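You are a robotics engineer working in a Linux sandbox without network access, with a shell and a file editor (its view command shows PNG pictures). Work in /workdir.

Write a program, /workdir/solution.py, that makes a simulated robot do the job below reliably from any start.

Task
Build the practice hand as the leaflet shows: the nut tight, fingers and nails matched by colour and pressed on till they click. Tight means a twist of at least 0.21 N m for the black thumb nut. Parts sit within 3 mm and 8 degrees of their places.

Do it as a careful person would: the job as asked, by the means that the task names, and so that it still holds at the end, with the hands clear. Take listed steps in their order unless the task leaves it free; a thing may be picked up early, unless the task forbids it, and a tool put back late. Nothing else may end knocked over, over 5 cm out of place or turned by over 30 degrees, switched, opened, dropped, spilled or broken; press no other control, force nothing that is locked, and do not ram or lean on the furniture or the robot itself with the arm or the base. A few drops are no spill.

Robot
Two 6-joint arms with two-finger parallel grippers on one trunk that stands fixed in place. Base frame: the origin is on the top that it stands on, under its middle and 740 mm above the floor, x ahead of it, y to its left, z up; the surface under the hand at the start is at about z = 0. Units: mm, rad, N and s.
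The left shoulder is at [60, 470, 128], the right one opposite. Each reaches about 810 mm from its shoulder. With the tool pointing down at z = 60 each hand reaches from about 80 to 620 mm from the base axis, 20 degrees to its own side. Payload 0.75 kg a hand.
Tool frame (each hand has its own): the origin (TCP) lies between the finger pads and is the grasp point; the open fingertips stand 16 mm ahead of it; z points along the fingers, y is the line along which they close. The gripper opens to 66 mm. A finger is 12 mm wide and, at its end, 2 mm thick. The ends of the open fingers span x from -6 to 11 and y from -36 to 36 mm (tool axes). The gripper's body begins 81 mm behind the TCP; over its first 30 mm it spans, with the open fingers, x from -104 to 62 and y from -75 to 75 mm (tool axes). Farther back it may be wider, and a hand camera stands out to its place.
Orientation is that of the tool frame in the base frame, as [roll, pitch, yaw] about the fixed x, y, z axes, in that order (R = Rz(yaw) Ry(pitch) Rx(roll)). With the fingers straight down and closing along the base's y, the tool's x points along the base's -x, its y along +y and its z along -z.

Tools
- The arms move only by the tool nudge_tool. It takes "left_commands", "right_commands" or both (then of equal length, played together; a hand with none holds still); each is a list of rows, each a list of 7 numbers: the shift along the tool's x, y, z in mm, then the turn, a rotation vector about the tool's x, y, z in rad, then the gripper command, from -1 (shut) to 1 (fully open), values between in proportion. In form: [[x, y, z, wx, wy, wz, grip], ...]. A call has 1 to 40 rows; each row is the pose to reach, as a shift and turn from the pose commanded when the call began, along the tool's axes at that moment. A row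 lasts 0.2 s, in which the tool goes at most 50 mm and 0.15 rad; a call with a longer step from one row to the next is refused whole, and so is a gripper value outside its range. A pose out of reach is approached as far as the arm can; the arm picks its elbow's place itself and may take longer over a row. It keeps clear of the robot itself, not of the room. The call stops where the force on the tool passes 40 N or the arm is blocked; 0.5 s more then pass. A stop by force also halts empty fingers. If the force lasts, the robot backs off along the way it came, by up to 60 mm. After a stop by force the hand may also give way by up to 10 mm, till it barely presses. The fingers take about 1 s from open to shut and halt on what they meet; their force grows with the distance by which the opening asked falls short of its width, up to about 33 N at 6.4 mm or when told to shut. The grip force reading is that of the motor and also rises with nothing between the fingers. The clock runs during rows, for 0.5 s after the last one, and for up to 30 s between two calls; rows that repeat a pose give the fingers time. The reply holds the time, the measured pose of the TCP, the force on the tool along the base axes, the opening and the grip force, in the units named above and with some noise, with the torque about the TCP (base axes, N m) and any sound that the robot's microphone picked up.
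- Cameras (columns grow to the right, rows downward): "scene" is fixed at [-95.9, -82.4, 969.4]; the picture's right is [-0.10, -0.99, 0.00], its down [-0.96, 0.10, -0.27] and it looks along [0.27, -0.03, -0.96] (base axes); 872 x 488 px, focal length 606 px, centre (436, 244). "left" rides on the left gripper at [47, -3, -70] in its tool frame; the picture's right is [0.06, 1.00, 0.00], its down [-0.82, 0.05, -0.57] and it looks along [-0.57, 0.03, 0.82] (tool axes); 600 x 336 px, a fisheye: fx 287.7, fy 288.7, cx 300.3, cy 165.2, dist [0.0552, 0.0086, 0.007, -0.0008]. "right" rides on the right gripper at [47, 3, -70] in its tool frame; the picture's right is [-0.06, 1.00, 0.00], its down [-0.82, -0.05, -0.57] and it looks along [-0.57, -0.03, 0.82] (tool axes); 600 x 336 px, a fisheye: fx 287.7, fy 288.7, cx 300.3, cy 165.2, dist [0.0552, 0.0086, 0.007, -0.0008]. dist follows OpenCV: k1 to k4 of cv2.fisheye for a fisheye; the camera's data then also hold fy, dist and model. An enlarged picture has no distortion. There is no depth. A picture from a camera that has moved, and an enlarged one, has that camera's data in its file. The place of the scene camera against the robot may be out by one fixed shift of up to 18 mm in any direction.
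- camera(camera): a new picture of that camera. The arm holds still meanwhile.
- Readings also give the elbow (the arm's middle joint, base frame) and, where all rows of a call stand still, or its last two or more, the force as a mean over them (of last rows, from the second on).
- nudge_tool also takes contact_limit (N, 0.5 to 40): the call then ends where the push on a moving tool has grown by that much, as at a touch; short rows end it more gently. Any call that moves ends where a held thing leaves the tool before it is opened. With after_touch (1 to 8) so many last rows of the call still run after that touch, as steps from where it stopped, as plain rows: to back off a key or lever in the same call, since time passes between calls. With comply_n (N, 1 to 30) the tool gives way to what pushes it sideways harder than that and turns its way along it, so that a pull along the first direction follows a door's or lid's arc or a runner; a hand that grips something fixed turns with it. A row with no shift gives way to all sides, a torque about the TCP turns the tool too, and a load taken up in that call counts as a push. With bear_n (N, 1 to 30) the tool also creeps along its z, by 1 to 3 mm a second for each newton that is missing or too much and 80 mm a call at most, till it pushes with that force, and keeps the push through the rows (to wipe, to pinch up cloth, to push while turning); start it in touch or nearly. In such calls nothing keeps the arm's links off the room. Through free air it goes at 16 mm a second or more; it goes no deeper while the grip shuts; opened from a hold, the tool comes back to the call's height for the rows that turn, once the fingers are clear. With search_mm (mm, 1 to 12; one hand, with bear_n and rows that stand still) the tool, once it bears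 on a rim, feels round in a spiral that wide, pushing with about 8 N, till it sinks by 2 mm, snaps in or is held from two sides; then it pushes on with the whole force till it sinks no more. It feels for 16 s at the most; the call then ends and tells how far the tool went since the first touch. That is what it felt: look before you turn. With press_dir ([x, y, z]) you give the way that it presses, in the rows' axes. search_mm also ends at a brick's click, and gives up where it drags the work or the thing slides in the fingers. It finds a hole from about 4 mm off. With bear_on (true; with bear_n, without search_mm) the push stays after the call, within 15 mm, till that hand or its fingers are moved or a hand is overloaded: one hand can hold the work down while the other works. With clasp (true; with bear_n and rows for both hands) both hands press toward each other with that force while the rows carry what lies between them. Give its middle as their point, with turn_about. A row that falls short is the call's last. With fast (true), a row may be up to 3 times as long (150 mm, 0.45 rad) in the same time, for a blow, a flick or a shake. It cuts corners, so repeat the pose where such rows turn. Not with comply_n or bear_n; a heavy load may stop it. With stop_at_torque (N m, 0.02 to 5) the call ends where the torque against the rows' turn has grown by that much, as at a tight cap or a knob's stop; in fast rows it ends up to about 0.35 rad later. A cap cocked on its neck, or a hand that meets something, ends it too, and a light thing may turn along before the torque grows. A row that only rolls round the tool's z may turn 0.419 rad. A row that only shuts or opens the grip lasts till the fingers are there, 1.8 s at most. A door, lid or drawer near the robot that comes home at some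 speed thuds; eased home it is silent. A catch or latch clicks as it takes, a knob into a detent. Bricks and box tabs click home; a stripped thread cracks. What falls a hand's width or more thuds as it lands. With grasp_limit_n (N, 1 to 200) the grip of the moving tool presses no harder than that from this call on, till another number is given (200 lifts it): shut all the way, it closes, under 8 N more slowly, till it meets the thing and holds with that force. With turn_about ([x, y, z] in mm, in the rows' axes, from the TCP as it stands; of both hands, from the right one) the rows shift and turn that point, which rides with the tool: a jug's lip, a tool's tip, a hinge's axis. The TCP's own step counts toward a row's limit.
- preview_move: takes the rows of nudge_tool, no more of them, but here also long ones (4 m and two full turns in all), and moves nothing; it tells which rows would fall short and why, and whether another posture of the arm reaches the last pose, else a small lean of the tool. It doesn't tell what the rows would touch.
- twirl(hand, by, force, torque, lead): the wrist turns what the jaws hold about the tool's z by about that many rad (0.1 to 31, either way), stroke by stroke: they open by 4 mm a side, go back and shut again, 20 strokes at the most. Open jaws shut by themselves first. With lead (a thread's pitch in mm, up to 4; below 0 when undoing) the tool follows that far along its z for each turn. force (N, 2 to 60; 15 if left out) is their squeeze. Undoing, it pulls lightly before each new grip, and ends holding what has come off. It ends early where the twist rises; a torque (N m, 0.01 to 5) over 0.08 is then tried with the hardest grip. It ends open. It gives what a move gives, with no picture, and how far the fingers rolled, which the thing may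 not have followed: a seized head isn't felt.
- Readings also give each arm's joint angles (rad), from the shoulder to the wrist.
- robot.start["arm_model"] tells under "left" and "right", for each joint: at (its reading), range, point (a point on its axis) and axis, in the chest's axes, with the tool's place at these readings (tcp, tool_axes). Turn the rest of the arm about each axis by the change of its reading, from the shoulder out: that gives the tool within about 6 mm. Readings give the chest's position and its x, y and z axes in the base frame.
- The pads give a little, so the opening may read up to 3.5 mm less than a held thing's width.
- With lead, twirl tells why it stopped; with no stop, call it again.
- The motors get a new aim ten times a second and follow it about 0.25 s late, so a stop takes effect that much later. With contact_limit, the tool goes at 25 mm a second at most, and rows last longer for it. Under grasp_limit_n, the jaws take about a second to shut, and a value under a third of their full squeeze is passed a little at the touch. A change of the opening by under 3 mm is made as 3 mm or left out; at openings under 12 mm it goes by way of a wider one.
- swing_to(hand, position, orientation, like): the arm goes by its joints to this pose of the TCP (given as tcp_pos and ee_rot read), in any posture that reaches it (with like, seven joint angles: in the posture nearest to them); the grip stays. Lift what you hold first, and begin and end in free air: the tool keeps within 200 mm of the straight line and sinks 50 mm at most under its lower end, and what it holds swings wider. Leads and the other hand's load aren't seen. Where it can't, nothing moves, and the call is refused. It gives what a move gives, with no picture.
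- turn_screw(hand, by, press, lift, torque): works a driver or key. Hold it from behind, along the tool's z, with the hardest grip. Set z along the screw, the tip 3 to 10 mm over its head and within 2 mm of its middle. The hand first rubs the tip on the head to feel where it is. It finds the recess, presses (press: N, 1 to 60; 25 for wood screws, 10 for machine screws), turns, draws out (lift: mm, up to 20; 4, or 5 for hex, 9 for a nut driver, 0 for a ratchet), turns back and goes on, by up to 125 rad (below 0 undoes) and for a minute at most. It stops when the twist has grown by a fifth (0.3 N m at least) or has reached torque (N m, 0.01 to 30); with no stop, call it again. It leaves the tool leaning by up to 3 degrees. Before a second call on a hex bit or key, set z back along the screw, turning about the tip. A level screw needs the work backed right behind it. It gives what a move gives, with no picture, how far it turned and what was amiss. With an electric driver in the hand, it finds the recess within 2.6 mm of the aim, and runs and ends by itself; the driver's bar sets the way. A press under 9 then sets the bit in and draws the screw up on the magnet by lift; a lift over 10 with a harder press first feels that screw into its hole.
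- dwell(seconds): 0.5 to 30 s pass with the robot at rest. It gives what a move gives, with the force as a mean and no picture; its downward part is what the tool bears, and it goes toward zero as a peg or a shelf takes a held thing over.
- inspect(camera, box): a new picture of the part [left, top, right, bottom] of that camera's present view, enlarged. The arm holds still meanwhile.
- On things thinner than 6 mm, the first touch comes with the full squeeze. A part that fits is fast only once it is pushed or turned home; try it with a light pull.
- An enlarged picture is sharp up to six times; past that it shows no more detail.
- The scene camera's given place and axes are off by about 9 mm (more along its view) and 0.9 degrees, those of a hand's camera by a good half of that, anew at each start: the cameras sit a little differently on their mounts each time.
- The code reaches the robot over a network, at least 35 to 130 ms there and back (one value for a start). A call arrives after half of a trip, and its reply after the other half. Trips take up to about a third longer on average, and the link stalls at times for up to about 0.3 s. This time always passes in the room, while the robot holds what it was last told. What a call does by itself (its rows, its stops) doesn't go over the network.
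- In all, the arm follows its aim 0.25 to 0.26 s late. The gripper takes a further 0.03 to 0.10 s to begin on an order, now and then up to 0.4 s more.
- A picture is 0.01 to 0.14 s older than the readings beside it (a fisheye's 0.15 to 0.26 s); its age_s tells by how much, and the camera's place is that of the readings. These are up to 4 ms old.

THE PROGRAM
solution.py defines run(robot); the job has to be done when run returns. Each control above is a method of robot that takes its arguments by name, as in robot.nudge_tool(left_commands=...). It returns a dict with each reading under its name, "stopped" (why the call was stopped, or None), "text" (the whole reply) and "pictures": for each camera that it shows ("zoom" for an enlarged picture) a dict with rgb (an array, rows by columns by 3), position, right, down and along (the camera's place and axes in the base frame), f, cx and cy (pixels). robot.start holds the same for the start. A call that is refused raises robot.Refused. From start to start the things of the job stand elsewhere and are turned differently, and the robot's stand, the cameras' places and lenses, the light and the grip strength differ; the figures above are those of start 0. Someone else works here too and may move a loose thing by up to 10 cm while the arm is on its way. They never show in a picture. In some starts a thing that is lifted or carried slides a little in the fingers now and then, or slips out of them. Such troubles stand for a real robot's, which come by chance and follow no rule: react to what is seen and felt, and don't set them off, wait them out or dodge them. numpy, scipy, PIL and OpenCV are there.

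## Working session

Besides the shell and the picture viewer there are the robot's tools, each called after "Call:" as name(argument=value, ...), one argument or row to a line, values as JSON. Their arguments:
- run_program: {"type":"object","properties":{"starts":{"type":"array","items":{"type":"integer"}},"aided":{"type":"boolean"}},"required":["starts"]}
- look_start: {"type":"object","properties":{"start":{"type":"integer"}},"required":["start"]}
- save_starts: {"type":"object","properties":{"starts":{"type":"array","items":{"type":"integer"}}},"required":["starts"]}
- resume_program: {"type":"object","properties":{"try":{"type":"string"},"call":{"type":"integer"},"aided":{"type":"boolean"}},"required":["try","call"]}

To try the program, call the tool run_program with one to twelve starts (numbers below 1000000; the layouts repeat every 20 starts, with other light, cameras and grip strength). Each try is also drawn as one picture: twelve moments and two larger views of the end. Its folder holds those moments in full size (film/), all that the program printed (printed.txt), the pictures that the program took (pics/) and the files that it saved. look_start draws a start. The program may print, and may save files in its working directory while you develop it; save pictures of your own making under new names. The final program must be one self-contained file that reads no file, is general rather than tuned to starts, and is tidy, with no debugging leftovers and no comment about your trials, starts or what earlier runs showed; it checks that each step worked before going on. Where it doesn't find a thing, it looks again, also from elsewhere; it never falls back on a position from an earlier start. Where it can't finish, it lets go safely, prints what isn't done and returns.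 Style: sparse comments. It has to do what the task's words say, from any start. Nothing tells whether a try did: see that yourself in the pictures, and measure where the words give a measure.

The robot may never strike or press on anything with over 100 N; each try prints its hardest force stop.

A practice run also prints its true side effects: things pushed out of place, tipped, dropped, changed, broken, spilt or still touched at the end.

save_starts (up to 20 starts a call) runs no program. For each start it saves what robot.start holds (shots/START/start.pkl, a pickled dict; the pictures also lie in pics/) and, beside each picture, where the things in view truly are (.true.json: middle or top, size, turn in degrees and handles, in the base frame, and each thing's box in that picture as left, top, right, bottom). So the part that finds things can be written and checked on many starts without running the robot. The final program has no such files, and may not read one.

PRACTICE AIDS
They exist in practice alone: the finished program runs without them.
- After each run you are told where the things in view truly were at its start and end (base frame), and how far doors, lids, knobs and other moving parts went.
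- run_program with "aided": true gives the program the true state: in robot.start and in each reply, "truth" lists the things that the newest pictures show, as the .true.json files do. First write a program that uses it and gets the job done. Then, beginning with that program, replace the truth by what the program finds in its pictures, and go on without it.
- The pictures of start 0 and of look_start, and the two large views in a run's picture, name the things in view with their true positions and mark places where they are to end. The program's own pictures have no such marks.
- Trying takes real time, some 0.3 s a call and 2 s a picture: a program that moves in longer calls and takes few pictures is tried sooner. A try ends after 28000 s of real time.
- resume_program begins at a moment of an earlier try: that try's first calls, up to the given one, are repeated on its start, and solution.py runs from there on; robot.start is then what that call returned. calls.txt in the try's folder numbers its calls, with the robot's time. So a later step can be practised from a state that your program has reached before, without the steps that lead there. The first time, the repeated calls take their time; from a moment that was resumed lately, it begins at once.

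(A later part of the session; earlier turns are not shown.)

Call:
run_program(
  starts=[43,79,48,46,40,41,42,44,45,47,50,51],
)

```text
start 43: the program ran to its end; ended at 1681 s after 935 calls; force stops 0; side effects: none; picture: runs/060_start43/film.png
truly, at the start (base frame, mm): black trainer plate middle [232.0, -40.0, 44.0], turned -90.0 degrees; pink wrist block middle [85.0, 178.0, 17.0], turned 126.0 degrees; practice palm middle [278.0, 180.0, 19.0], turned -90.0 degrees; wrist washer middle [235.0, 95.0, 17.0], turned -90.0 degrees; black thumb nut middle [165.0, 95.0, 16.0], turned -90.0 degrees; practice thumb middle [287.0, -197.0, 16.0], turned 58.0 degrees; index finger middle [131.0, -205.0, 16.0], turned 24.0 degrees; middle finger middle [340.0, -210.0, 16.0], turned 8.0 degrees; ring finger middle [183.0, -207.0, 16.0], turned -8.0 degrees; little finger middle [235.0, -198.0, 16.0], turned -24.0 degrees; blue false nail middle [184.0, -302.0, 22.0], turned 58.0 degrees; green false nail middle [338.0, -302.0, 22.0], turned 24.0 degrees; yellow false nail middle [235.0, -301.0, 22.0], turned 8.0 degrees; orange false nail middle [287.0, -301.0, 22.0], turned -8.0 degrees; pink false nail middle [132.0, -302.0, 22.0], turned -24.0 degrees; teal face towel middle [375.0, 419.0, 22.0], its own corners [[468.0, 491.0, 5.0], [379.0, 390.0, 3.0], [439.0, 387.0, 14.0], [277.0, 532.0, 3.0]], 24% lying open
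truly, at the end (base frame, mm): black trainer plate middle [232.0, -41.0, 44.0], turned -90.0 degrees; pink wrist block middle [299.0, -41.0, 28.0], turned -90.0 degrees; practice palm middle [266.0, -34.0, 49.0], turned -90.0 degrees; wrist washer middle [317.0, -41.0, 61.0], turned -66.0 degrees; black thumb nut middle [317.0, -41.0, 69.0], turned 131.0 degrees; practice thumb middle [260.0, 23.0, 50.0], turned -90.0 degrees; index finger middle [186.0, 5.0, 50.0], turned -90.0 degrees; middle finger middle [172.0, -26.0, 50.0], turned -90.0 degrees; ring finger middle [175.0, -57.0, 50.0], turned -90.0 degrees; little finger middle [192.0, -85.0, 50.0], turned -90.0 degrees; blue false nail middle [244.0, 46.0, 54.0], turned -90.0 degrees; green false nail middle [155.0, 20.0, 54.0], turned -90.0 degrees; yellow false nail middle [135.0, -19.0, 55.0], turned -91.0 degrees; orange false nail middle [141.0, -63.0, 54.0], turned -91.0 degrees; pink false nail middle [168.0, -97.0, 54.0], turned -90.0 degrees; teal face towel middle [375.0, 419.0, 22.0], its own corners [[468.0, 491.0, 5.0], [379.0, 390.0, 3.0], [439.0, 387.0, 14.0], [277.0, 532.0, 3.0]], 24% lying open
Once more: the washer has shifted in the jaws.
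The practice hand is built.

start 79: the program ran to its end; ended at 2225 s after 1159 calls; force stops 0; side effects: none; picture: runs/060_start79/film.png
truly, at the start (base frame, mm): black trainer plate middle [259.0, -4.0, 44.0], turned -91.0 degrees; pink wrist block middle [143.0, 248.0, 18.0], turned 124.0 degrees; practice palm middle [284.0, 221.0, 19.0], turned -89.0 degrees; wrist washer middle [242.0, 136.0, 17.0], turned -89.0 degrees; black thumb nut middle [139.0, 127.0, 16.0], turned 154.0 degrees; practice thumb middle [297.0, -156.0, 16.0], turned 59.0 degrees; index finger middle [142.0, -165.0, 16.0], turned 25.0 degrees; middle finger middle [350.0, -168.0, 16.0], turned 9.0 degrees; ring finger middle [193.0, -167.0, 16.0], turned -7.0 degrees; little finger middle [245.0, -157.0, 16.0], turned -23.0 degrees; blue false nail middle [196.0, -262.0, 22.0], turned 59.0 degrees; green false nail middle [350.0, -260.0, 22.0], turned 25.0 degrees; yellow false nail middle [246.0, -260.0, 22.0], turned 9.0 degrees; orange false nail middle [299.0, -259.0, 22.0], turned -7.0 degrees; pink false nail middle [144.0, -262.0, 22.0], turned -23.0 degrees; leaflet middle [524.0, 90.0, 133.0], turned -84.0 degrees
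truly, at the end (base frame, mm): black trainer plate middle [259.0, -5.0, 44.0], turned -91.0 degrees; pink wrist block middle [325.0, -6.0, 28.0], turned -91.0 degrees; practice palm middle [292.0, 3.0, 49.0], turned -91.0 degrees; wrist washer middle [343.0, -7.0, 61.0], turned -115.0 degrees; black thumb nut middle [343.0, -6.0, 69.0], turned 173.0 degrees; practice thumb middle [287.0, 60.0, 50.0], turned -91.0 degrees; index finger middle [212.0, 43.0, 50.0], turned -91.0 degrees; middle finger middle [198.0, 14.0, 50.0], turned -91.0 degrees; ring finger middle [200.0, -18.0, 50.0], turned -91.0 degrees; little finger middle [217.0, -46.0, 50.0], turned -91.0 degrees; blue false nail middle [272.0, 83.0, 54.0], turned -91.0 degrees; green false nail middle [182.0, 59.0, 54.0], turned -92.0 degrees; yellow false nail middle [161.0, 21.0, 54.0], turned -91.0 degrees; orange false nail middle [166.0, -23.0, 55.0], turned -92.0 degrees; pink false nail middle [192.0, -58.0, 54.0], turned -91.0 degrees; teal face towel middle [375.0, 469.0, 22.0], its own corners [[468.0, 541.0, 5.0], [379.0, 440.0, 3.0], [439.0, 437.0, 14.0], [277.0, 582.0, 3.0]], 24% lying open
Once more: the washer has shifted in the jaws.
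The practice hand is built.

start 48: the program ran to its end; ended at 1948 s after 1039 calls; force stops 0; side effects: none; picture: runs/060_start48/film.png
truly, at the start (base frame, mm): black trainer plate middle [240.0, -56.0, 44.0], turned -91.0 degrees; pink wrist block middle [35.0, 208.0, 10.0], turned 123.0 degrees; practice palm middle [296.0, 199.0, 19.0], turned 63.0 degrees; wrist washer middle [244.0, 79.0, 17.0], turned -91.0 degrees; black thumb nut middle [136.0, 82.0, 16.0], turned 139.0 degrees; practice thumb middle [292.0, -214.0, 16.0], turned 57.0 degrees; index finger middle [136.0, -220.0, 16.0], turned 23.0 degrees; middle finger middle [344.0, -228.0, 16.0], turned 7.0 degrees; ring finger middle [187.0, -222.0, 16.0], turned -9.0 degrees; little finger middle [239.0, -214.0, 16.0], turned -25.0 degrees; blue false nail middle [187.0, -317.0, 22.0], turned 57.0 degrees; green false nail middle [341.0, -319.0, 22.0], turned 23.0 degrees; yellow false nail middle [238.0, -317.0, 22.0], turned 7.0 degrees; orange false nail middle [291.0, -317.0, 22.0], turned -9.0 degrees; pink false nail middle [135.0, -316.0, 22.0], turned -25.0 degrees; teal face towel middle [375.0, 419.0, 22.0], its own corners [[468.0, 491.0, 5.0], [379.0, 390.0, 3.0], [439.0, 387.0, 14.0], [277.0, 532.0, 3.0]], 24% lying open
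truly, at the end (base frame, mm): black trainer plate middle [240.0, -57.0, 44.0], turned -91.0 degrees; pink wrist block middle [306.0, -58.0, 28.0], turned 89.0 degrees; practice palm middle [273.0, -50.0, 49.0], turned -91.0 degrees; wrist washer middle [324.0, -58.0, 61.0], turned -87.0 degrees; black thumb nut middle [324.0, -58.0, 69.0], turned 48.0 degrees; practice thumb middle [269.0, 7.0, 50.0], turned -91.0 degrees; index finger middle [194.0, -10.0, 50.0], turned -91.0 degrees; middle finger middle [180.0, -40.0, 50.0], turned -91.0 degrees; ring finger middle [182.0, -72.0, 50.0], turned -91.0 degrees; little finger middle [198.0, -100.0, 50.0], turned -91.0 degrees; blue false nail middle [254.0, 29.0, 54.0], turned -92.0 degrees; green false nail middle [163.0, 5.0, 54.0], turned -92.0 degrees; yellow false nail middle [143.0, -34.0, 54.0], turned -91.0 degrees; orange false nail middle [148.0, -77.0, 54.0], turned -92.0 degrees; pink false nail middle [174.0, -112.0, 55.0], turned -91.0 degrees; teal face towel middle [375.0, 419.0, 22.0], its own corners [[468.0, 491.0, 5.0], [379.0, 390.0, 3.0], [439.0, 387.0, 14.0], [277.0, 532.0, 3.0]], 24% lying open
The practice hand is built.

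start 46: the program ran to its end; ended at 1767 s after 983 calls; force stops 0; side effects: none; picture: runs/060_start46/film.png
truly, at the start (base frame, mm): black trainer plate middle [236.0, -40.0, 44.0], turned -90.0 degrees; pink wrist block middle [92.0, 230.0, 17.0], turned -131.0 degrees; practice palm middle [320.0, 198.0, 19.0], turned 177.0 degrees; wrist washer middle [239.0, 95.0, 17.0], turned -90.0 degrees; black thumb nut middle [169.0, 95.0, 16.0], turned -90.0 degrees; practice thumb middle [290.0, -198.0, 16.0], turned 58.0 degrees; index finger middle [135.0, -205.0, 16.0], turned 24.0 degrees; middle finger middle [343.0, -211.0, 16.0], turned 8.0 degrees; ring finger middle [186.0, -207.0, 16.0], turned -8.0 degrees; little finger middle [238.0, -199.0, 16.0], turned -24.0 degrees; blue false nail middle [187.0, -302.0, 22.0], turned 58.0 degrees; green false nail middle [341.0, -302.0, 22.0], turned 24.0 degrees; yellow false nail middle [238.0, -301.0, 22.0], turned 8.0 degrees; orange false nail middle [291.0, -301.0, 22.0], turned -8.0 degrees; pink false nail middle [135.0, -302.0, 22.0], turned -24.0 degrees; teal face towel middle [375.0, 419.0, 22.0], its own corners [[468.0, 491.0, 5.0], [379.0, 390.0, 3.0], [439.0, 387.0, 14.0], [277.0, 532.0, 3.0]], 24% lying open
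truly, at the end (base frame, mm): black trainer plate middle [236.0, -42.0, 44.0], turned -91.0 degrees; pink wrist block middle [302.0, -43.0, 28.0], turned 89.0 degrees; practice palm middle [269.0, -34.0, 49.0], turned -90.0 degrees; wrist washer middle [320.0, -43.0, 61.0], turned -67.0 degrees; black thumb nut middle [321.0, -43.0, 69.0], turned -145.0 degrees; practice thumb middle [264.0, 23.0, 50.0], turned -90.0 degrees; index finger middle [190.0, 5.0, 50.0], turned -90.0 degrees; middle finger middle [176.0, -25.0, 50.0], turned -90.0 degrees; ring finger middle [179.0, -57.0, 50.0], turned -91.0 degrees; little finger middle [195.0, -85.0, 50.0], turned -90.0 degrees; blue false nail middle [249.0, 45.0, 54.0], turned -90.0 degrees; green false nail middle [159.0, 20.0, 54.0], turned -91.0 degrees; yellow false nail middle [139.0, -19.0, 54.0], turned -91.0 degrees; orange false nail middle [145.0, -62.0, 54.0], turned -90.0 degrees; pink false nail middle [171.0, -97.0, 54.0], turned -90.0 degrees; teal face towel middle [375.0, 419.0, 22.0], its own corners [[468.0, 491.0, 5.0], [379.0, 390.0, 3.0], [439.0, 387.0, 14.0], [277.0, 532.0, 3.0]], 24% lying open
The practice hand is built.

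start 40: the program ran to its end; ended at 2145 s after 1159 calls; force stops 0; side effects: none; picture: runs/060_start40/film.png
truly, at the start (base frame, mm): black trainer plate middle [233.0, -40.0, 44.0], turned -90.0 degrees; pink wrist block middle [42.0, 184.0, 10.0], turned -4.0 degrees; practice palm middle [301.0, 205.0, 19.0], turned -76.0 degrees; wrist washer middle [235.0, 95.0, 17.0], turned -90.0 degrees; black thumb nut middle [165.0, 95.0, 16.0], turned -90.0 degrees; practice thumb middle [287.0, -197.0, 16.0], turned 58.0 degrees; index finger middle [131.0, -205.0, 16.0], turned 24.0 degrees; middle finger middle [340.0, -210.0, 16.0], turned 8.0 degrees; ring finger middle [183.0, -207.0, 16.0], turned -8.0 degrees; little finger middle [235.0, -198.0, 16.0], turned -24.0 degrees; blue false nail middle [184.0, -302.0, 22.0], turned 58.0 degrees; green false nail middle [338.0, -302.0, 22.0], turned 24.0 degrees; yellow false nail middle [235.0, -301.0, 22.0], turned 8.0 degrees; orange false nail middle [287.0, -301.0, 22.0], turned -8.0 degrees; pink false nail middle [132.0, -302.0, 22.0], turned -24.0 degrees; teal face towel middle [375.0, 419.0, 22.0], its own corners [[468.0, 491.0, 5.0], [379.0, 390.0, 3.0], [439.0, 387.0, 14.0], [277.0, 532.0, 3.0]], 24% lying open
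truly, at the end (base frame, mm): black trainer plate middle [232.0, -41.0, 44.0], turned -90.0 degrees; pink wrist block middle [298.0, -41.0, 28.0], turned 89.0 degrees; practice palm middle [265.0, -33.0, 49.0], turned -90.0 degrees; wrist washer middle [317.0, -42.0, 61.0], turned -67.0 degrees; black thumb nut middle [317.0, -41.0, 69.0], turned -85.0 degrees; practice thumb middle [259.0, 24.0, 50.0], turned -90.0 degrees; index finger middle [185.0, 6.0, 50.0], turned -90.0 degrees; middle finger middle [171.0, -24.0, 50.0], turned -90.0 degrees; ring finger middle [174.0, -56.0, 50.0], turned -90.0 degrees; little finger middle [191.0, -84.0, 50.0], turned -89.0 degrees; blue false nail middle [244.0, 46.0, 54.0], turned -90.0 degrees; green false nail middle [154.0, 22.0, 54.0], turned -92.0 degrees; yellow false nail middle [135.0, -17.0, 55.0], turned -91.0 degrees; orange false nail middle [140.0, -61.0, 54.0], turned -92.0 degrees; pink false nail middle [167.0, -96.0, 55.0], turned -88.0 degrees; teal face towel middle [375.0, 419.0, 22.0], its own corners [[468.0, 491.0, 5.0], [379.0, 390.0, 3.0], [439.0, 387.0, 14.0], [277.0, 532.0, 3.0]], 24% lying open
Once more: the washer has shifted in the jaws.
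Once more: the washer has shifted in the jaws.
Once more: the washer has shifted in the jaws.
The practice hand is built.

start 41: the program ran to its end; ended at 1457 s after 687 calls; force stops 0; side effects: none; picture: runs/060_start41/film.png
truly, at the start (base frame, mm): black trainer plate middle [245.0, -46.0, 44.0], turned -91.0 degrees; pink wrist block middle [135.0, 216.0, 18.0], turned -104.0 degrees; practice palm middle [294.0, 172.0, 19.0], turned -91.0 degrees; wrist washer middle [250.0, 89.0, 17.0], turned -91.0 degrees; black thumb nut middle [180.0, 90.0, 16.0], turned -91.0 degrees; practice thumb middle [296.0, -205.0, 16.0], turned 57.0 degrees; index finger middle [140.0, -209.0, 16.0], turned 23.0 degrees; middle finger middle [348.0, -219.0, 16.0], turned 7.0 degrees; ring finger middle [191.0, -212.0, 16.0], turned -9.0 degrees; little finger middle [244.0, -205.0, 16.0], turned -25.0 degrees; blue false nail middle [191.0, -308.0, 22.0], turned 57.0 degrees; green false nail middle [345.0, -310.0, 22.0], turned 23.0 degrees; yellow false nail middle [241.0, -307.0, 22.0], turned 7.0 degrees; orange false nail middle [294.0, -308.0, 22.0], turned -9.0 degrees; pink false nail middle [139.0, -306.0, 22.0], turned -25.0 degrees; teal face towel middle [375.0, 419.0, 22.0], its own corners [[468.0, 491.0, 5.0], [379.0, 390.0, 3.0], [439.0, 387.0, 14.0], [277.0, 532.0, 3.0]], 24% lying open
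truly, at the end (base frame, mm): black trainer plate middle [245.0, -46.0, 44.0], turned -91.0 degrees; pink wrist block middle [310.0, -48.0, 28.0], turned 89.0 degrees; practice palm middle [279.0, -39.0, 49.0], turned -91.0 degrees; wrist washer middle [329.0, -48.0, 61.0], turned -109.0 degrees; black thumb nut middle [180.0, 90.0, 16.0], turned -91.0 degrees; practice thumb middle [296.0, -205.0, 16.0], turned 57.0 degrees; index finger middle [140.0, -209.0, 16.0], turned 23.0 degrees; middle finger middle [348.0, -219.0, 16.0], turned 7.0 degrees; ring finger middle [191.0, -212.0, 16.0], turned -9.0 degrees; little finger middle [244.0, -205.0, 16.0], turned -25.0 degrees; blue false nail middle [191.0, -308.0, 22.0], turned 57.0 degrees; green false nail middle [345.0, -310.0, 22.0], turned 23.0 degrees; yellow false nail middle [241.0, -307.0, 22.0], turned 7.0 degrees; orange false nail middle [294.0, -308.0, 22.0], turned -9.0 degrees; pink false nail middle [139.0, -306.0, 22.0], turned -25.0 degrees; teal face towel middle [375.0, 419.0, 22.0], its own corners [[468.0, 491.0, 5.0], [379.0, 390.0, 3.0], [439.0, 387.0, 14.0], [277.0, 532.0, 3.0]], 24% lying open
Once more: the washer slipped out.
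Once more: the washer slipped out.
Once more: the washer slipped out.
Once more: the washer slipped out.
Once more: the washer could not be picked up.
Once more: the washer slipped out.
Left out: the washer could not be fitted.
Not done: washer, thumb nut, blue finger, green finger, yellow finger, orange finger, pink finger, blue nail, green nail, yellow nail, orange nail, pink nail.

start 42: the program ran to its end; ended at 1658 s after 935 calls; force stops 0; side effects: none; picture: runs/060_start42/film.png
truly, at the start (base frame, mm): black trainer plate middle [235.0, -41.0, 44.0], turned -87.0 degrees; pink wrist block middle [114.0, 193.0, 18.0], turned 176.0 degrees; practice palm middle [269.0, 180.0, 19.0], turned -87.0 degrees; wrist washer middle [231.0, 94.0, 17.0], turned -87.0 degrees; black thumb nut middle [186.0, 88.0, 16.0], turned -79.0 degrees; practice thumb middle [297.0, -196.0, 16.0], turned 61.0 degrees; index finger middle [115.0, -199.0, 16.0], turned 129.0 degrees; middle finger middle [372.0, -216.0, 16.0], turned 6.0 degrees; ring finger middle [194.0, -211.0, 16.0], turned -5.0 degrees; little finger middle [245.0, -200.0, 16.0], turned -21.0 degrees; blue false nail middle [200.0, -306.0, 22.0], turned 61.0 degrees; green false nail middle [354.0, -297.0, 22.0], turned 27.0 degrees; yellow false nail middle [250.0, -302.0, 22.0], turned 11.0 degrees; orange false nail middle [303.0, -299.0, 22.0], turned -5.0 degrees; pink false nail middle [148.0, -308.0, 22.0], turned -21.0 degrees; teal face towel middle [375.0, 419.0, 22.0], its own corners [[468.0, 491.0, 5.0], [379.0, 390.0, 3.0], [439.0, 387.0, 14.0], [277.0, 532.0, 3.0]], 24% lying open
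truly, at the end (base frame, mm): black trainer plate middle [235.0, -42.0, 44.0], turned -87.0 degrees; pink wrist block middle [302.0, -38.0, 28.0], turned 93.0 degrees; practice palm middle [268.0, -32.0, 49.0], turned -87.0 degrees; wrist washer middle [319.0, -38.0, 61.0], turned -86.0 degrees; black thumb nut middle [319.0, -38.0, 69.0], turned -140.0 degrees; practice thumb middle [259.0, 24.0, 50.0], turned -87.0 degrees; index finger middle [186.0, 2.0, 50.0], turned -87.0 degrees; middle finger middle [174.0, -29.0, 50.0], turned -87.0 degrees; ring finger middle [178.0, -60.0, 50.0], turned -87.0 degrees; little finger middle [197.0, -87.0, 50.0], turned -87.0 degrees; blue false nail middle [242.0, 46.0, 54.0], turned -88.0 degrees; green false nail middle [154.0, 16.0, 54.0], turned -88.0 degrees; yellow false nail middle [136.0, -24.0, 54.0], turned -88.0 degrees; orange false nail middle [145.0, -67.0, 55.0], turned -88.0 degrees; pink false nail middle [173.0, -100.0, 55.0], turned -88.0 degrees; teal face towel middle [375.0, 419.0, 22.0], its own corners [[468.0, 491.0, 5.0], [379.0, 390.0, 3.0], [439.0, 387.0, 14.0], [277.0, 532.0, 3.0]], 24% lying open
The practice hand is built.

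start 44: the program ran to its end; ended at 1803 s after 1030 calls; force stops 0; side effects: none; picture: runs/060_start44/film.png
truly, at the start (base frame, mm): black trainer plate middle [238.0, -45.0, 44.0], turned -89.0 degrees; pink wrist block middle [163.0, 168.0, 18.0], turned -3.0 degrees; practice palm middle [285.0, 207.0, 19.0], turned 105.0 degrees; wrist washer middle [239.0, 90.0, 17.0], turned -89.0 degrees; black thumb nut middle [103.0, 82.0, 16.0], turned -153.0 degrees; practice thumb middle [295.0, -202.0, 16.0], turned 59.0 degrees; index finger middle [92.0, -208.0, 13.0], turned -170.0 degrees; middle finger middle [348.0, -214.0, 16.0], turned 9.0 degrees; ring finger middle [191.0, -213.0, 16.0], turned -7.0 degrees; little finger middle [243.0, -204.0, 16.0], turned -23.0 degrees; blue false nail middle [193.0, -308.0, 22.0], turned 59.0 degrees; green false nail middle [347.0, -306.0, 22.0], turned 25.0 degrees; yellow false nail middle [244.0, -306.0, 22.0], turned 9.0 degrees; orange false nail middle [297.0, -305.0, 22.0], turned -7.0 degrees; pink false nail middle [141.0, -309.0, 22.0], turned -23.0 degrees; teal face towel middle [375.0, 419.0, 22.0], its own corners [[468.0, 491.0, 5.0], [379.0, 390.0, 3.0], [439.0, 387.0, 14.0], [277.0, 532.0, 3.0]], 24% lying open
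truly, at the end (base frame, mm): black trainer plate middle [238.0, -46.0, 44.0], turned -89.0 degrees; pink wrist block middle [305.0, -45.0, 28.0], turned 91.0 degrees; practice palm middle [271.0, -38.0, 49.0], turned -89.0 degrees; wrist washer middle [323.0, -45.0, 61.0], turned -82.0 degrees; black thumb nut middle [323.0, -45.0, 69.0], turned -111.0 degrees; practice thumb middle [264.0, 19.0, 50.0], turned -89.0 degrees; index finger middle [190.0, -1.0, 50.0], turned -89.0 degrees; middle finger middle [177.0, -31.0, 50.0], turned -89.0 degrees; ring finger middle [180.0, -63.0, 50.0], turned -89.0 degrees; little finger middle [197.0, -90.0, 50.0], turned -90.0 degrees; blue false nail middle [249.0, 41.0, 55.0], turned -90.0 degrees; green false nail middle [159.0, 14.0, 54.0], turned -89.0 degrees; yellow false nail middle [140.0, -25.0, 54.0], turned -89.0 degrees; orange false nail middle [146.0, -69.0, 55.0], turned -89.0 degrees; pink false nail middle [173.0, -102.0, 55.0], turned -91.0 degrees; teal face towel middle [375.0, 419.0, 22.0], its own corners [[468.0, 491.0, 5.0], [379.0, 390.0, 3.0], [439.0, 387.0, 14.0], [277.0, 532.0, 3.0]], 24% lying open
The practice hand is built.

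start 45: the program ran to its end; ended at 2491 s after 1342 calls; force stops 0; side effects: none; picture: runs/060_start45/film.png
truly, at the start (base frame, mm): black trainer plate middle [233.0, -40.0, 44.0], turned -90.0 degrees; pink wrist block middle [99.0, 229.0, 18.0], turned 35.0 degrees; practice palm middle [277.0, 180.0, 19.0], turned -90.0 degrees; wrist washer middle [235.0, 95.0, 17.0], turned -90.0 degrees; black thumb nut middle [85.0, 91.0, 10.0], turned 29.0 degrees; practice thumb middle [287.0, -197.0, 16.0], turned 58.0 degrees; index finger middle [88.0, -199.0, 14.0], turned -171.0 degrees; middle finger middle [340.0, -210.0, 16.0], turned 8.0 degrees; ring finger middle [183.0, -207.0, 16.0], turned -8.0 degrees; little finger middle [235.0, -198.0, 16.0], turned -24.0 degrees; blue false nail middle [184.0, -302.0, 22.0], turned 58.0 degrees; green false nail middle [338.0, -302.0, 22.0], turned 24.0 degrees; yellow false nail middle [235.0, -301.0, 22.0], turned 8.0 degrees; orange false nail middle [288.0, -301.0, 22.0], turned -8.0 degrees; pink false nail middle [132.0, -302.0, 22.0], turned -24.0 degrees; hand parts board middle [235.0, -40.0, 11.0], turned -90.0 degrees
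truly, at the end (base frame, mm): black trainer plate middle [233.0, -41.0, 44.0], turned -90.0 degrees; pink wrist block middle [298.0, -41.0, 28.0], turned -91.0 degrees; practice palm middle [266.0, -32.0, 49.0], turned -91.0 degrees; wrist washer middle [317.0, -41.0, 61.0], turned -103.0 degrees; black thumb nut middle [317.0, -41.0, 69.0], turned 167.0 degrees; practice thumb middle [261.0, 24.0, 50.0], turned -90.0 degrees; index finger middle [186.0, 7.0, 50.0], turned -91.0 degrees; middle finger middle [172.0, -23.0, 50.0], turned -91.0 degrees; ring finger middle [175.0, -55.0, 50.0], turned -91.0 degrees; little finger middle [192.0, -83.0, 50.0], turned -90.0 degrees; blue false nail middle [245.0, 47.0, 54.0], turned -91.0 degrees; green false nail middle [156.0, 22.0, 55.0], turned -92.0 degrees; yellow false nail middle [136.0, -16.0, 54.0], turned -91.0 degrees; orange false nail middle [141.0, -60.0, 55.0], turned -91.0 degrees; pink false nail middle [168.0, -95.0, 55.0], turned -90.0 degrees; teal face towel middle [375.0, 419.0, 22.0], its own corners [[468.0, 492.0, 5.0], [379.0, 391.0, 3.0], [439.0, 387.0, 14.0], [277.0, 532.0, 3.0]], 24% lying open
Once more: the yellow finger slipped out.
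The practice hand is built.

start 47: the program ran to its end; ended at 1927 s after 1050 calls; force stops 0; side effects: none; picture: runs/060_start47/film.png
truly, at the start (base frame, mm): black trainer plate middle [233.0, -40.0, 44.0], turned -90.0 degrees; pink wrist block middle [117.0, 233.0, 18.0], turned -83.0 degrees; practice palm middle [274.0, 190.0, 19.0], turned 100.0 degrees; wrist washer middle [235.0, 95.0, 17.0], turned -90.0 degrees; black thumb nut middle [150.0, 91.0, 16.0], turned -149.0 degrees; practice thumb middle [287.0, -197.0, 16.0], turned 58.0 degrees; index finger middle [113.0, -222.0, 16.0], turned -177.0 degrees; middle finger middle [340.0, -210.0, 16.0], turned 8.0 degrees; ring finger middle [183.0, -207.0, 16.0], turned -8.0 degrees; little finger middle [235.0, -198.0, 16.0], turned -24.0 degrees; blue false nail middle [184.0, -302.0, 22.0], turned 58.0 degrees; green false nail middle [338.0, -302.0, 22.0], turned 24.0 degrees; yellow false nail middle [235.0, -301.0, 22.0], turned 8.0 degrees; orange false nail middle [288.0, -301.0, 22.0], turned -8.0 degrees; pink false nail middle [132.0, -302.0, 22.0], turned -24.0 degrees; teal face towel middle [375.0, 419.0, 22.0], its own corners [[468.0, 492.0, 5.0], [379.0, 391.0, 3.0], [439.0, 387.0, 14.0], [277.0, 532.0, 3.0]], 24% lying open
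truly, at the end (base frame, mm): black trainer plate middle [232.0, -40.0, 44.0], turned -90.0 degrees; pink wrist block middle [299.0, -40.0, 28.0], turned 90.0 degrees; practice palm middle [266.0, -32.0, 49.0], turned -90.0 degrees; wrist washer middle [317.0, -40.0, 61.0], turned -113.0 degrees; black thumb nut middle [317.0, -40.0, 69.0], turned 115.0 degrees; practice thumb middle [261.0, 24.0, 50.0], turned -90.0 degrees; index finger middle [186.0, 7.0, 50.0], turned -90.0 degrees; middle finger middle [173.0, -23.0, 50.0], turned -90.0 degrees; ring finger middle [175.0, -55.0, 50.0], turned -91.0 degrees; little finger middle [192.0, -83.0, 50.0], turned -90.0 degrees; blue false nail middle [245.0, 47.0, 54.0], turned -91.0 degrees; green false nail middle [155.0, 22.0, 54.0], turned -90.0 degrees; yellow false nail middle [136.0, -17.0, 54.0], turned -92.0 degrees; orange false nail middle [142.0, -60.0, 55.0], turned -91.0 degrees; pink false nail middle [168.0, -95.0, 55.0], turned -90.0 degrees; teal face towel middle [375.0, 419.0, 22.0], its own corners [[468.0, 492.0, 5.0], [379.0, 391.0, 3.0], [439.0, 387.0, 14.0], [277.0, 532.0, 3.0]], 24% lying open
Once more: the washer slipped out.
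The practice hand is built.

start 50: the program ran to its end; ended at 2010 s after 1106 calls; force stops 0; side effects: none; picture: runs/060_start50/film.png
truly, at the start (base frame, mm): black trainer plate middle [232.0, 10.0, 44.0], turned -90.0 degrees; pink wrist block middle [78.0, 287.0, 16.0], turned -31.0 degrees; practice palm middle [277.0, 230.0, 19.0], turned -90.0 degrees; wrist washer middle [235.0, 145.0, 17.0], turned -90.0 degrees; black thumb nut middle [149.0, 136.0, 16.0], turned -169.0 degrees; practice thumb middle [287.0, -147.0, 16.0], turned 58.0 degrees; index finger middle [102.0, -167.0, 16.0], turned 47.0 degrees; middle finger middle [340.0, -160.0, 16.0], turned 8.0 degrees; ring finger middle [183.0, -157.0, 16.0], turned -8.0 degrees; little finger middle [235.0, -148.0, 16.0], turned -24.0 degrees; blue false nail middle [184.0, -252.0, 22.0], turned 58.0 degrees; green false nail middle [338.0, -252.0, 22.0], turned 24.0 degrees; yellow false nail middle [235.0, -251.0, 22.0], turned 8.0 degrees; orange false nail middle [288.0, -251.0, 22.0], turned -8.0 degrees; pink false nail middle [132.0, -252.0, 22.0], turned -24.0 degrees; hand parts board middle [235.0, 10.0, 11.0], turned -90.0 degrees
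truly, at the end (base frame, mm): black trainer plate middle [231.0, 4.0, 44.0], turned -92.0 degrees; pink wrist block middle [297.0, 2.0, 28.0], turned -92.0 degrees; practice palm middle [265.0, 11.0, 49.0], turned -92.0 degrees; wrist washer middle [316.0, 1.0, 61.0], turned -93.0 degrees; black thumb nut middle [316.0, 1.0, 69.0], turned 178.0 degrees; practice thumb middle [261.0, 68.0, 50.0], turned -92.0 degrees; index finger middle [186.0, 52.0, 50.0], turned -92.0 degrees; middle finger middle [171.0, 22.0, 50.0], turned -92.0 degrees; ring finger middle [173.0, -10.0, 50.0], turned -92.0 degrees; little finger middle [189.0, -38.0, 50.0], turned -92.0 degrees; blue false nail middle [247.0, 90.0, 56.0], turned -92.0 degrees; green false nail middle [155.0, 68.0, 54.0], turned -92.0 degrees; yellow false nail middle [135.0, 29.0, 55.0], turned -93.0 degrees; orange false nail middle [139.0, -14.0, 54.0], turned -93.0 degrees; pink false nail middle [165.0, -50.0, 56.0], turned -92.0 degrees; teal face towel middle [375.0, 469.0, 22.0], its own corners [[468.0, 542.0, 5.0], [379.0, 441.0, 3.0], [439.0, 437.0, 14.0], [277.0, 582.0, 3.0]], 24% lying open
Once more: the blue finger slipped out.
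The practice hand is built.

start 51: the program ran to its end; ended at 1915 s after 1067 calls; force stops 0; side effects: none; picture: runs/060_start51/film.png
truly, at the start (base frame, mm): black trainer plate middle [239.0, -59.0, 44.0], turned -89.0 degrees; pink wrist block middle [131.0, 217.0, 18.0], turned 77.0 degrees; practice palm middle [257.0, 196.0, 19.0], turned -4.0 degrees; wrist washer middle [238.0, 76.0, 17.0], turned -89.0 degrees; black thumb nut middle [106.0, 64.0, 16.0], turned -91.0 degrees; practice thumb middle [296.0, -215.0, 16.0], turned 59.0 degrees; index finger middle [107.0, -211.0, 16.0], turned -94.0 degrees; middle finger middle [349.0, -226.0, 16.0], turned 9.0 degrees; ring finger middle [192.0, -227.0, 16.0], turned -7.0 degrees; little finger middle [244.0, -217.0, 16.0], turned -23.0 degrees; blue false nail middle [196.0, -322.0, 22.0], turned 59.0 degrees; green false nail middle [350.0, -318.0, 22.0], turned 25.0 degrees; yellow false nail middle [246.0, -319.0, 22.0], turned 9.0 degrees; orange false nail middle [299.0, -318.0, 22.0], turned -7.0 degrees; pink false nail middle [144.0, -323.0, 22.0], turned -23.0 degrees; teal face towel middle [375.0, 419.0, 22.0], its own corners [[468.0, 491.0, 5.0], [379.0, 390.0, 3.0], [439.0, 387.0, 14.0], [277.0, 532.0, 3.0]], 24% lying open
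truly, at the end (base frame, mm): black trainer plate middle [239.0, -61.0, 44.0], turned -89.0 degrees; pink wrist block middle [305.0, -61.0, 28.0], turned -90.0 degrees; practice palm middle [272.0, -52.0, 49.0], turned -89.0 degrees; wrist washer middle [324.0, -61.0, 61.0], turned -94.0 degrees; black thumb nut middle [323.0, -60.0, 69.0], turned 2.0 degrees; practice thumb middle [266.0, 5.0, 50.0], turned -91.0 degrees; index finger middle [191.0, -15.0, 50.0], turned -89.0 degrees; middle finger middle [178.0, -45.0, 50.0], turned -89.0 degrees; ring finger middle [181.0, -77.0, 50.0], turned -89.0 degrees; little finger middle [199.0, -105.0, 50.0], turned -88.0 degrees; blue false nail middle [251.0, 27.0, 54.0], turned -91.0 degrees; green false nail middle [160.0, 0.0, 55.0], turned -89.0 degrees; yellow false nail middle [141.0, -39.0, 54.0], turned -91.0 degrees; orange false nail middle [147.0, -83.0, 55.0], turned -90.0 degrees; pink false nail middle [174.0, -118.0, 54.0], turned -88.0 degrees; teal face towel middle [375.0, 419.0, 22.0], its own corners [[468.0, 491.0, 5.0], [379.0, 390.0, 3.0], [439.0, 387.0, 14.0], [277.0, 532.0, 3.0]], 24% lying open
The practice hand is built.
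```

```bash
cd /workdir/runs; for r in 060_*; do echo "$r snaps $(grep -o -E 'heard:.*' $r/notes.txt | grep -o -E '\b(snap|click)' | wc -l) pops $(grep -o -E 'heard:.*' $r/notes.txt | grep -o -E '\bpop' | wc -l) thud $(grep -c thud $r/notes.txt) $(grep -E '^tighten' $r/notes.txt | awk '{printf "%.2f ", $2}') $(grep -E '^hand' $r/notes.txt | tail -1 | cut -c1-70) stops $(grep -c STOP $r/notes.txt)"; done
```

```text
060_start40 snaps 10 pops 0 thud 0 0.35  hand skew -0.15 worst 1.1 [ 0.4  -0.28 -0.97 -1.11 -0.06] torque 0.04  stops 1
060_start41 snaps 0 pops 0 thud 0   stops 5
060_start42 snaps 10 pops 0 thud 0 0.36  hand skew 0.15 worst 0.8 [0.03 0.79 0.82 0.34 0.03] torque 0.0 -0.06 stops 1
060_start43 snaps 10 pops 0 thud 0 0.34  hand skew 0.2 worst 1.1 [0.37 0.24 1.14 0.25 0.41] torque -0.01 -0.07 stops 1
060_start44 snaps 10 pops 0 thud 0 0.36  hand skew -0.1 worst 1.0 [ 0.21  0.15  0.3  -0.13 -1.05] torque 0.02 - stops 1
060_start45 snaps 10 pops 0 thud 0 0.28 0.23 0.18  hand skew 0.1 worst 1.9 [-1.09 -0.83 -1.39 -0.22  1.86] torque -0.06 - stops 4
060_start46 snaps 10 pops 0 thud 0 0.34  hand skew 0.1 worst 0.6 [ 0.22  0.47  0.56  0.02 -0.07] torque 0.03 -0 stops 1
060_start47 snaps 10 pops 0 thud 0 0.35  hand skew -0.3 worst 1.2 [-0.82 -0.75 -0.68 -1.2  -0.55] torque 0.04 - stops 2
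060_start48 snaps 10 pops 0 thud 0 0.29  hand skew 0.15 worst 0.9 [-0.15  0.6   0.85  0.07  0.46] torque -0.01  stops 1
060_start50 snaps 10 pops 0 thud 0 0.30  hand skew 0.0 worst 0.8 [-0.84  0.66  0.69 -0.08  0.31] torque -0.03 0 stops 2
060_start51 snaps 10 pops 0 thud 0 0.41  hand skew -0.15 worst 1.0 [-1.03 -0.06 -0.51 -0.42  0.2 ] torque -0.03 stops 1
060_start79 snaps 10 pops 0 thud 0 0.35  hand skew 0.15 worst 1.7 [-0.89  0.06  0.27  0.07  1.66] torque -0.05  stops 1
```

```bash
cd /workdir/runs; sed -n '/== washer/,/== end/p' 060_start41/notes.txt | grep -v -E "search washer floor.*None|preview_move|  grip " | sed -E 's/\[\[.*//' | cut -c1-170 | head -130
```

```text
== washer call 158 cpu 18 wall 347 [-0.01  0.37  0.24  0.24 -0.11  0.02] [ 0.31 -0.3  -0.36  0.31  0.36  0.18]
  ov21 search washer floor 13 (array([243.94,  86.6 ,  18.03]), -1.5, 0.0, 0, 1.0, False)
  ov22 washer 1.00 d [ 0.26  0.05 -0.11 -0.   -0.    0.05] edge 57/57 hole 26/26
  settle True 3 [0.52 1.51] [-0.2   0.08 -0.37] 
    sink [244.5   85.74  18.89] [-0.5 -2.   4.5] 37.6
    sink [244.72  85.64  17.7 ] [-0.2 -3.   5. ] 37.6
  descend [0.87 0.26]
  ov23 washer 1.00 d [ 0.15  0.01  0.03 -0.11 -0.2   0.13] edge 40/40 hole 26/26
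picked washer left width 21.2 tip in part [ 0.34 -0.01  0.73] tilt 24.8 camera x 0.91
  ov24 washer 1.00 d [-0.01 -0.01  0.06 -0.04 -0.06  0.08] edge 40/40 hole 26/26
  ov25 asm 0.87 d [-0.03  0.16  0.04 -0.01  0.05  0.08] edge 108/144 post 53/53 top 15/25 stud 31/31 pin 25/25 hole 31/31 tab 57/67 peg 71/71
  settle True 4 [ 0.67 -2.24] [ 0.25  0.28 -0.01] 
  ov26 washer 1.00 d [ 0.01 -0.   -0.02 -0.02 -0.36  0.09] edge 40/40 hole 26/26
  ov27 asm 0.87 d [-0.05  0.01 -0.21 -0.02  0.01 -0.02] edge 112/146 post 53/53 top 15/25 stud 31/31 pin 25/25 hole 29/29 tab 50/62 peg 70/71
STOP 192 nudge_tool stopped in row 3 (left hand): the held thing left the tool; the commanded pose is now the measured one
EXC insert Slip('the washer slipped out') call 192 tips [array([318.86, -48.02,  91.41]), array([ 308.5 , -420.34,  230.07])]
  ov29 search washer floor 8 (array([366.56, -78.37,  12.22]), -7.9, 0.0, 0, 0.5, False)
  ov33 search washer floor 54 (array([323.14, -48.81,  60.8 ]), 7.6, 0.2, 0, 0.77, False)
  ov34 search washer floor 62 (array([323.16, -48.83,  60.7 ]), -0.6, 0.2, 0, 0.77, False)
  ov35 washer 0.88 d [-1.32  0.99  0.43 -0.18  0.03 -0.11] edge 47/53 hole 3/4
  settle True 3 [0.56 0.68] [-0.19 -0.03 -0.05] 
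    sink [321.73 -48.19  63.1 ] [1.8 4.1 6. ] 36.0
    sink [321.53 -48.25  62.21] [2.9 4.8 6. ] 36.0
  descend [1.05 0.27]
STOP 212 nudge_tool stopped in row 4 (right hand): the held thing left the tool; the commanded pose is now the measured one
EXC fetch Slip('the washer slipped out') call 212 tips [array([305.52, 420.4 , 235.16]), array([321.64, -51.89,  79.93])]
  ov41 search washer floor 54 (array([321.98, -49.64,  62.1 ]), 5.6, 5.2, 1, 0.83, False)
  ov42 search washer floor 62 (array([321.96, -49.63,  62.17]), 0.8, 5.4, 1, 0.88, False)
  ov43 washer 0.67 d [-1.44 -0.16 -0.92 -0.   -0.09  0.03] edge 35/52
pick False washer 34.4 roll 0.0 tool tilt 2.8237910501895405
  ov44 search washer floor 61 (array([321.98, -50.16,  61.74]), 1.3, 0.0, 0, 1.0, False)
  ov45 washer 0.96 d [ 0.37  0.57 -0.14 -0.12 -0.04  0.03] edge 60/60 hole 5/8
  settle True 5 [0.37 1.25] [-0.01 -0.24  0.06] 
    sink [322.38 -52.63  66.68] [ 1.1 -2.6  4.1] 37.1
    sink [322.3  -52.11  63.67] [ 1.4 -2.4  4.4] 37.1
  descend [0.81 0.25]
STOP 247 nudge_tool stopped in row 5 (left hand): the held thing left the tool; the commanded pose is now the measured one
EXC fetch Slip('the washer slipped out') call 247 tips [array([321.67, -49.04,  84.06]), array([ 307.6 , -420.54,  234.38])]
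  ov58 search washer floor 54 (array([322.29, -50.31,  62.41]), 0.1, 0.0, 0, 1.0, False)
  ov59 washer 0.91 d [ 0.55  0.43 -1.02 -0.13 -0.04 -0.22] edge 55/55 hole 5/11
  settle True 1 [0.56 0.94] [-0.33  0.07  0.18] 
    sink [323.28 -52.44  64.76] [ 3.5 -7.2  5.1] 37.1
    sink [323.48 -52.25  63.56] [ 3.3 -6.9  5.2] 37.1
  descend [1.07 0.34]
STOP 270 nudge_tool stopped in row 2 (left hand): the held thing left the tool; the commanded pose is now the measured one
EXC fetch Slip('the washer slipped out') call 270 tips [array([322.98, -53.47,  75.27]), array([ 307.6 , -420.54,  234.38])]
  ov73 search washer floor 62 (array([322.14, -49.46,  62.37]), 0.2, 0.0, 0, 1.0, False)
  ov74 washer 1.00 d [ 0.36  0.59 -0.91 -0.15 -0.02 -0.26] edge 60/60
pick False washer 34.4 roll 0.0 tool tilt 9.925793420968892
  ov82 search washer floor 61 (array([322.33, -49.24,  61.99]), 2.3, 0.0, 0, 1.0, False)
  ov83 washer 1.00 d [ 0.08  0.02 -0.41 -0.15 -0.03 -0.23] edge 60/60
pick False washer 34.4 roll 0.0 tool tilt 9.538153848522894
  ov91 search washer floor 61 (array([322.26, -49.31,  62.19]), 2.8, 0.0, 0, 1.0, False)
  ov92 washer 1.00 d [ 0.4   0.26 -0.44 -0.15 -0.04 -0.22] edge 60/60
pick False washer 34.4 roll 0.0 tool tilt 9.504686784195647
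  ov- search washer floor 16 (array([ 182.01, -300.78,   15.56]), -8.8, 7.6, 2, 0.54, False)
  ov- search washer floor 8 (array([ 184.35, -304.68,    7.77]), -8.3, 7.0, 0, 0.59, False)
  ov- search washer rolled floor 16 None
  ov- search washer rolled floor 8 None
  ov96 search washer rolled floor 16 None
  ov97 search washer rolled floor 8 None
  ov98 search washer rolled floor 54 None
  ov102 search washer rolled floor 16 None
  ov103 search washer rolled floor 8 None
  ov104 search washer rolled floor 54 None
  ov108 search washer rolled floor 16 None
  ov109 search washer rolled floor 8 None
  ov110 search washer rolled floor 54 None
  ov114 search washer rolled floor 16 None
  ov115 search washer rolled floor 8 None
  ov116 search washer rolled floor 54 None
  ov120 search washer rolled floor 16 None
  ov121 search washer rolled floor 8 None
  ov122 search washer rolled floor 54 None
  ov123 search washer floor 16 (array([273.56,   1.38,  19.73]), -7.0, 0.0, 0, 0.51, False)
  ov124 search washer floor 8 (array([270.63, -12.15,  12.98]), -13.6, 5.2, 3, 0.5, False)
  ov125 search washer floor 54 (array([310.49,  -8.04,  57.46]), -6.0, 21.0, 20, 0.48, False)
  ov126 search washer rolled floor 16 None
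  ov127 search washer rolled floor 8 None
  ov128 search washer rolled floor 54 None
  ov131 search washer floor 54 (array([ 182.05, -249.6 ,   49.32]), 5.0, 13.2, 2, 0.47, False)
  ov132 search washer rolled floor 16 None
  ov133 search washer rolled floor 8 None
  ov134 search washer rolled floor 54 None
  ov138 search washer rolled floor 16 None
  ov139 search washer rolled floor 8 None
  ov140 search washer rolled floor 54 None
  ov141 search washer floor 16 (array([ 239.23, -228.08,   16.16]), 3.3, 33.4, -3, 0.61, False)
  ov142 search washer floor 8 (array([ 188.09, -246.9 ,    7.49]), 6.6, 36.9, -5, 0.56, False)
  ov146 search washer floor 0 (array([ 222.47, -189.06,   -3.99]), 2.9, 28.7, -19, 0.46, False)
  ov157 search washer floor 62 (array([ 197.54, -224.23,   64.5 ]), -9.3, 9.7, 4, 0.46, False)
  ov158 search washer rolled floor 15 None
  ov159 search washer rolled floor 8 None
  ov160 search washer rolled floor 0 None
  ov161 search washer rolled floor 15 None
  ov162 search washer rolled floor 8 None
  ov163 search washer rolled floor 0 None
  ov- search washer floor 16 (array([ 181.8 , -300.47,   16.28]), 0.7, 6.7, 0, 0.62, False)
  ov- search washer floor 8 (array([ 184.39, -304.84,    7.14]), -0.2, 0.0, 0, 0.54, False)
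  ov174 search washer floor 30 (array([ 138.28, -303.08,   29.99]), 6.3, 4.1, 0, 0.46, False)
  ov175 search washer floor 42 (array([ 139.09, -302.93,   32.87]), -5.4, 6.1, -1, 0.46, False)
  ov178 search washer rolled floor 15 None
  ov179 search washer rolled floor 8 None
  ov180 search washer rolled floor 0 None
  ov181 search washer rolled floor 15 None
  ov182 search washer rolled floor 8 None
  ov183 search washer rolled floor 0 None
  ov- search washer floor 16 (array([ 233.3 , -301.36,   18.47]), -0.1, 10.5, -10, 0.53, False)
  ov- search washer floor 8 (array([ 237.92, -187.33,    9.31]), -0.7, 20.7, 18, 0.57, False)
  ov- search washer rolled floor 16 None
  ov- search washer rolled floor 8 None
  ov187 search washer rolled floor 16 None
  ov188 search washer rolled floor 8 None
  ov189 search washer rolled floor 54 None
  ov193 search washer rolled floor 16 None
  ov194 search washer rolled floor 8 None
  ov195 search washer rolled floor 54 None
  ov199 search washer rolled floor 16 None
  ov200 search washer rolled floor 8 None
  ov201 search washer rolled floor 54 None
  ov205 search washer rolled floor 16 None
  ov206 search washer rolled floor 8 None
  ov207 search washer rolled floor 54 None
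  ov211 search washer rolled floor 16 None
  ov212 search washer rolled floor 8 None
  ov213 search washer rolled floor 54 None
  ov214 search washer floor 16 (array([264.86, -20.63,  15.27]), -8.0, 0.0, 0, 0.5, False)
  ov215 search washer floor 8 (array([262.76, -22.05,   8.08]), -4.0, 0.0, 0, 0.48, False)
  ov217 search washer rolled floor 16 None
  ov218 search washer rolled floor 8 None
```

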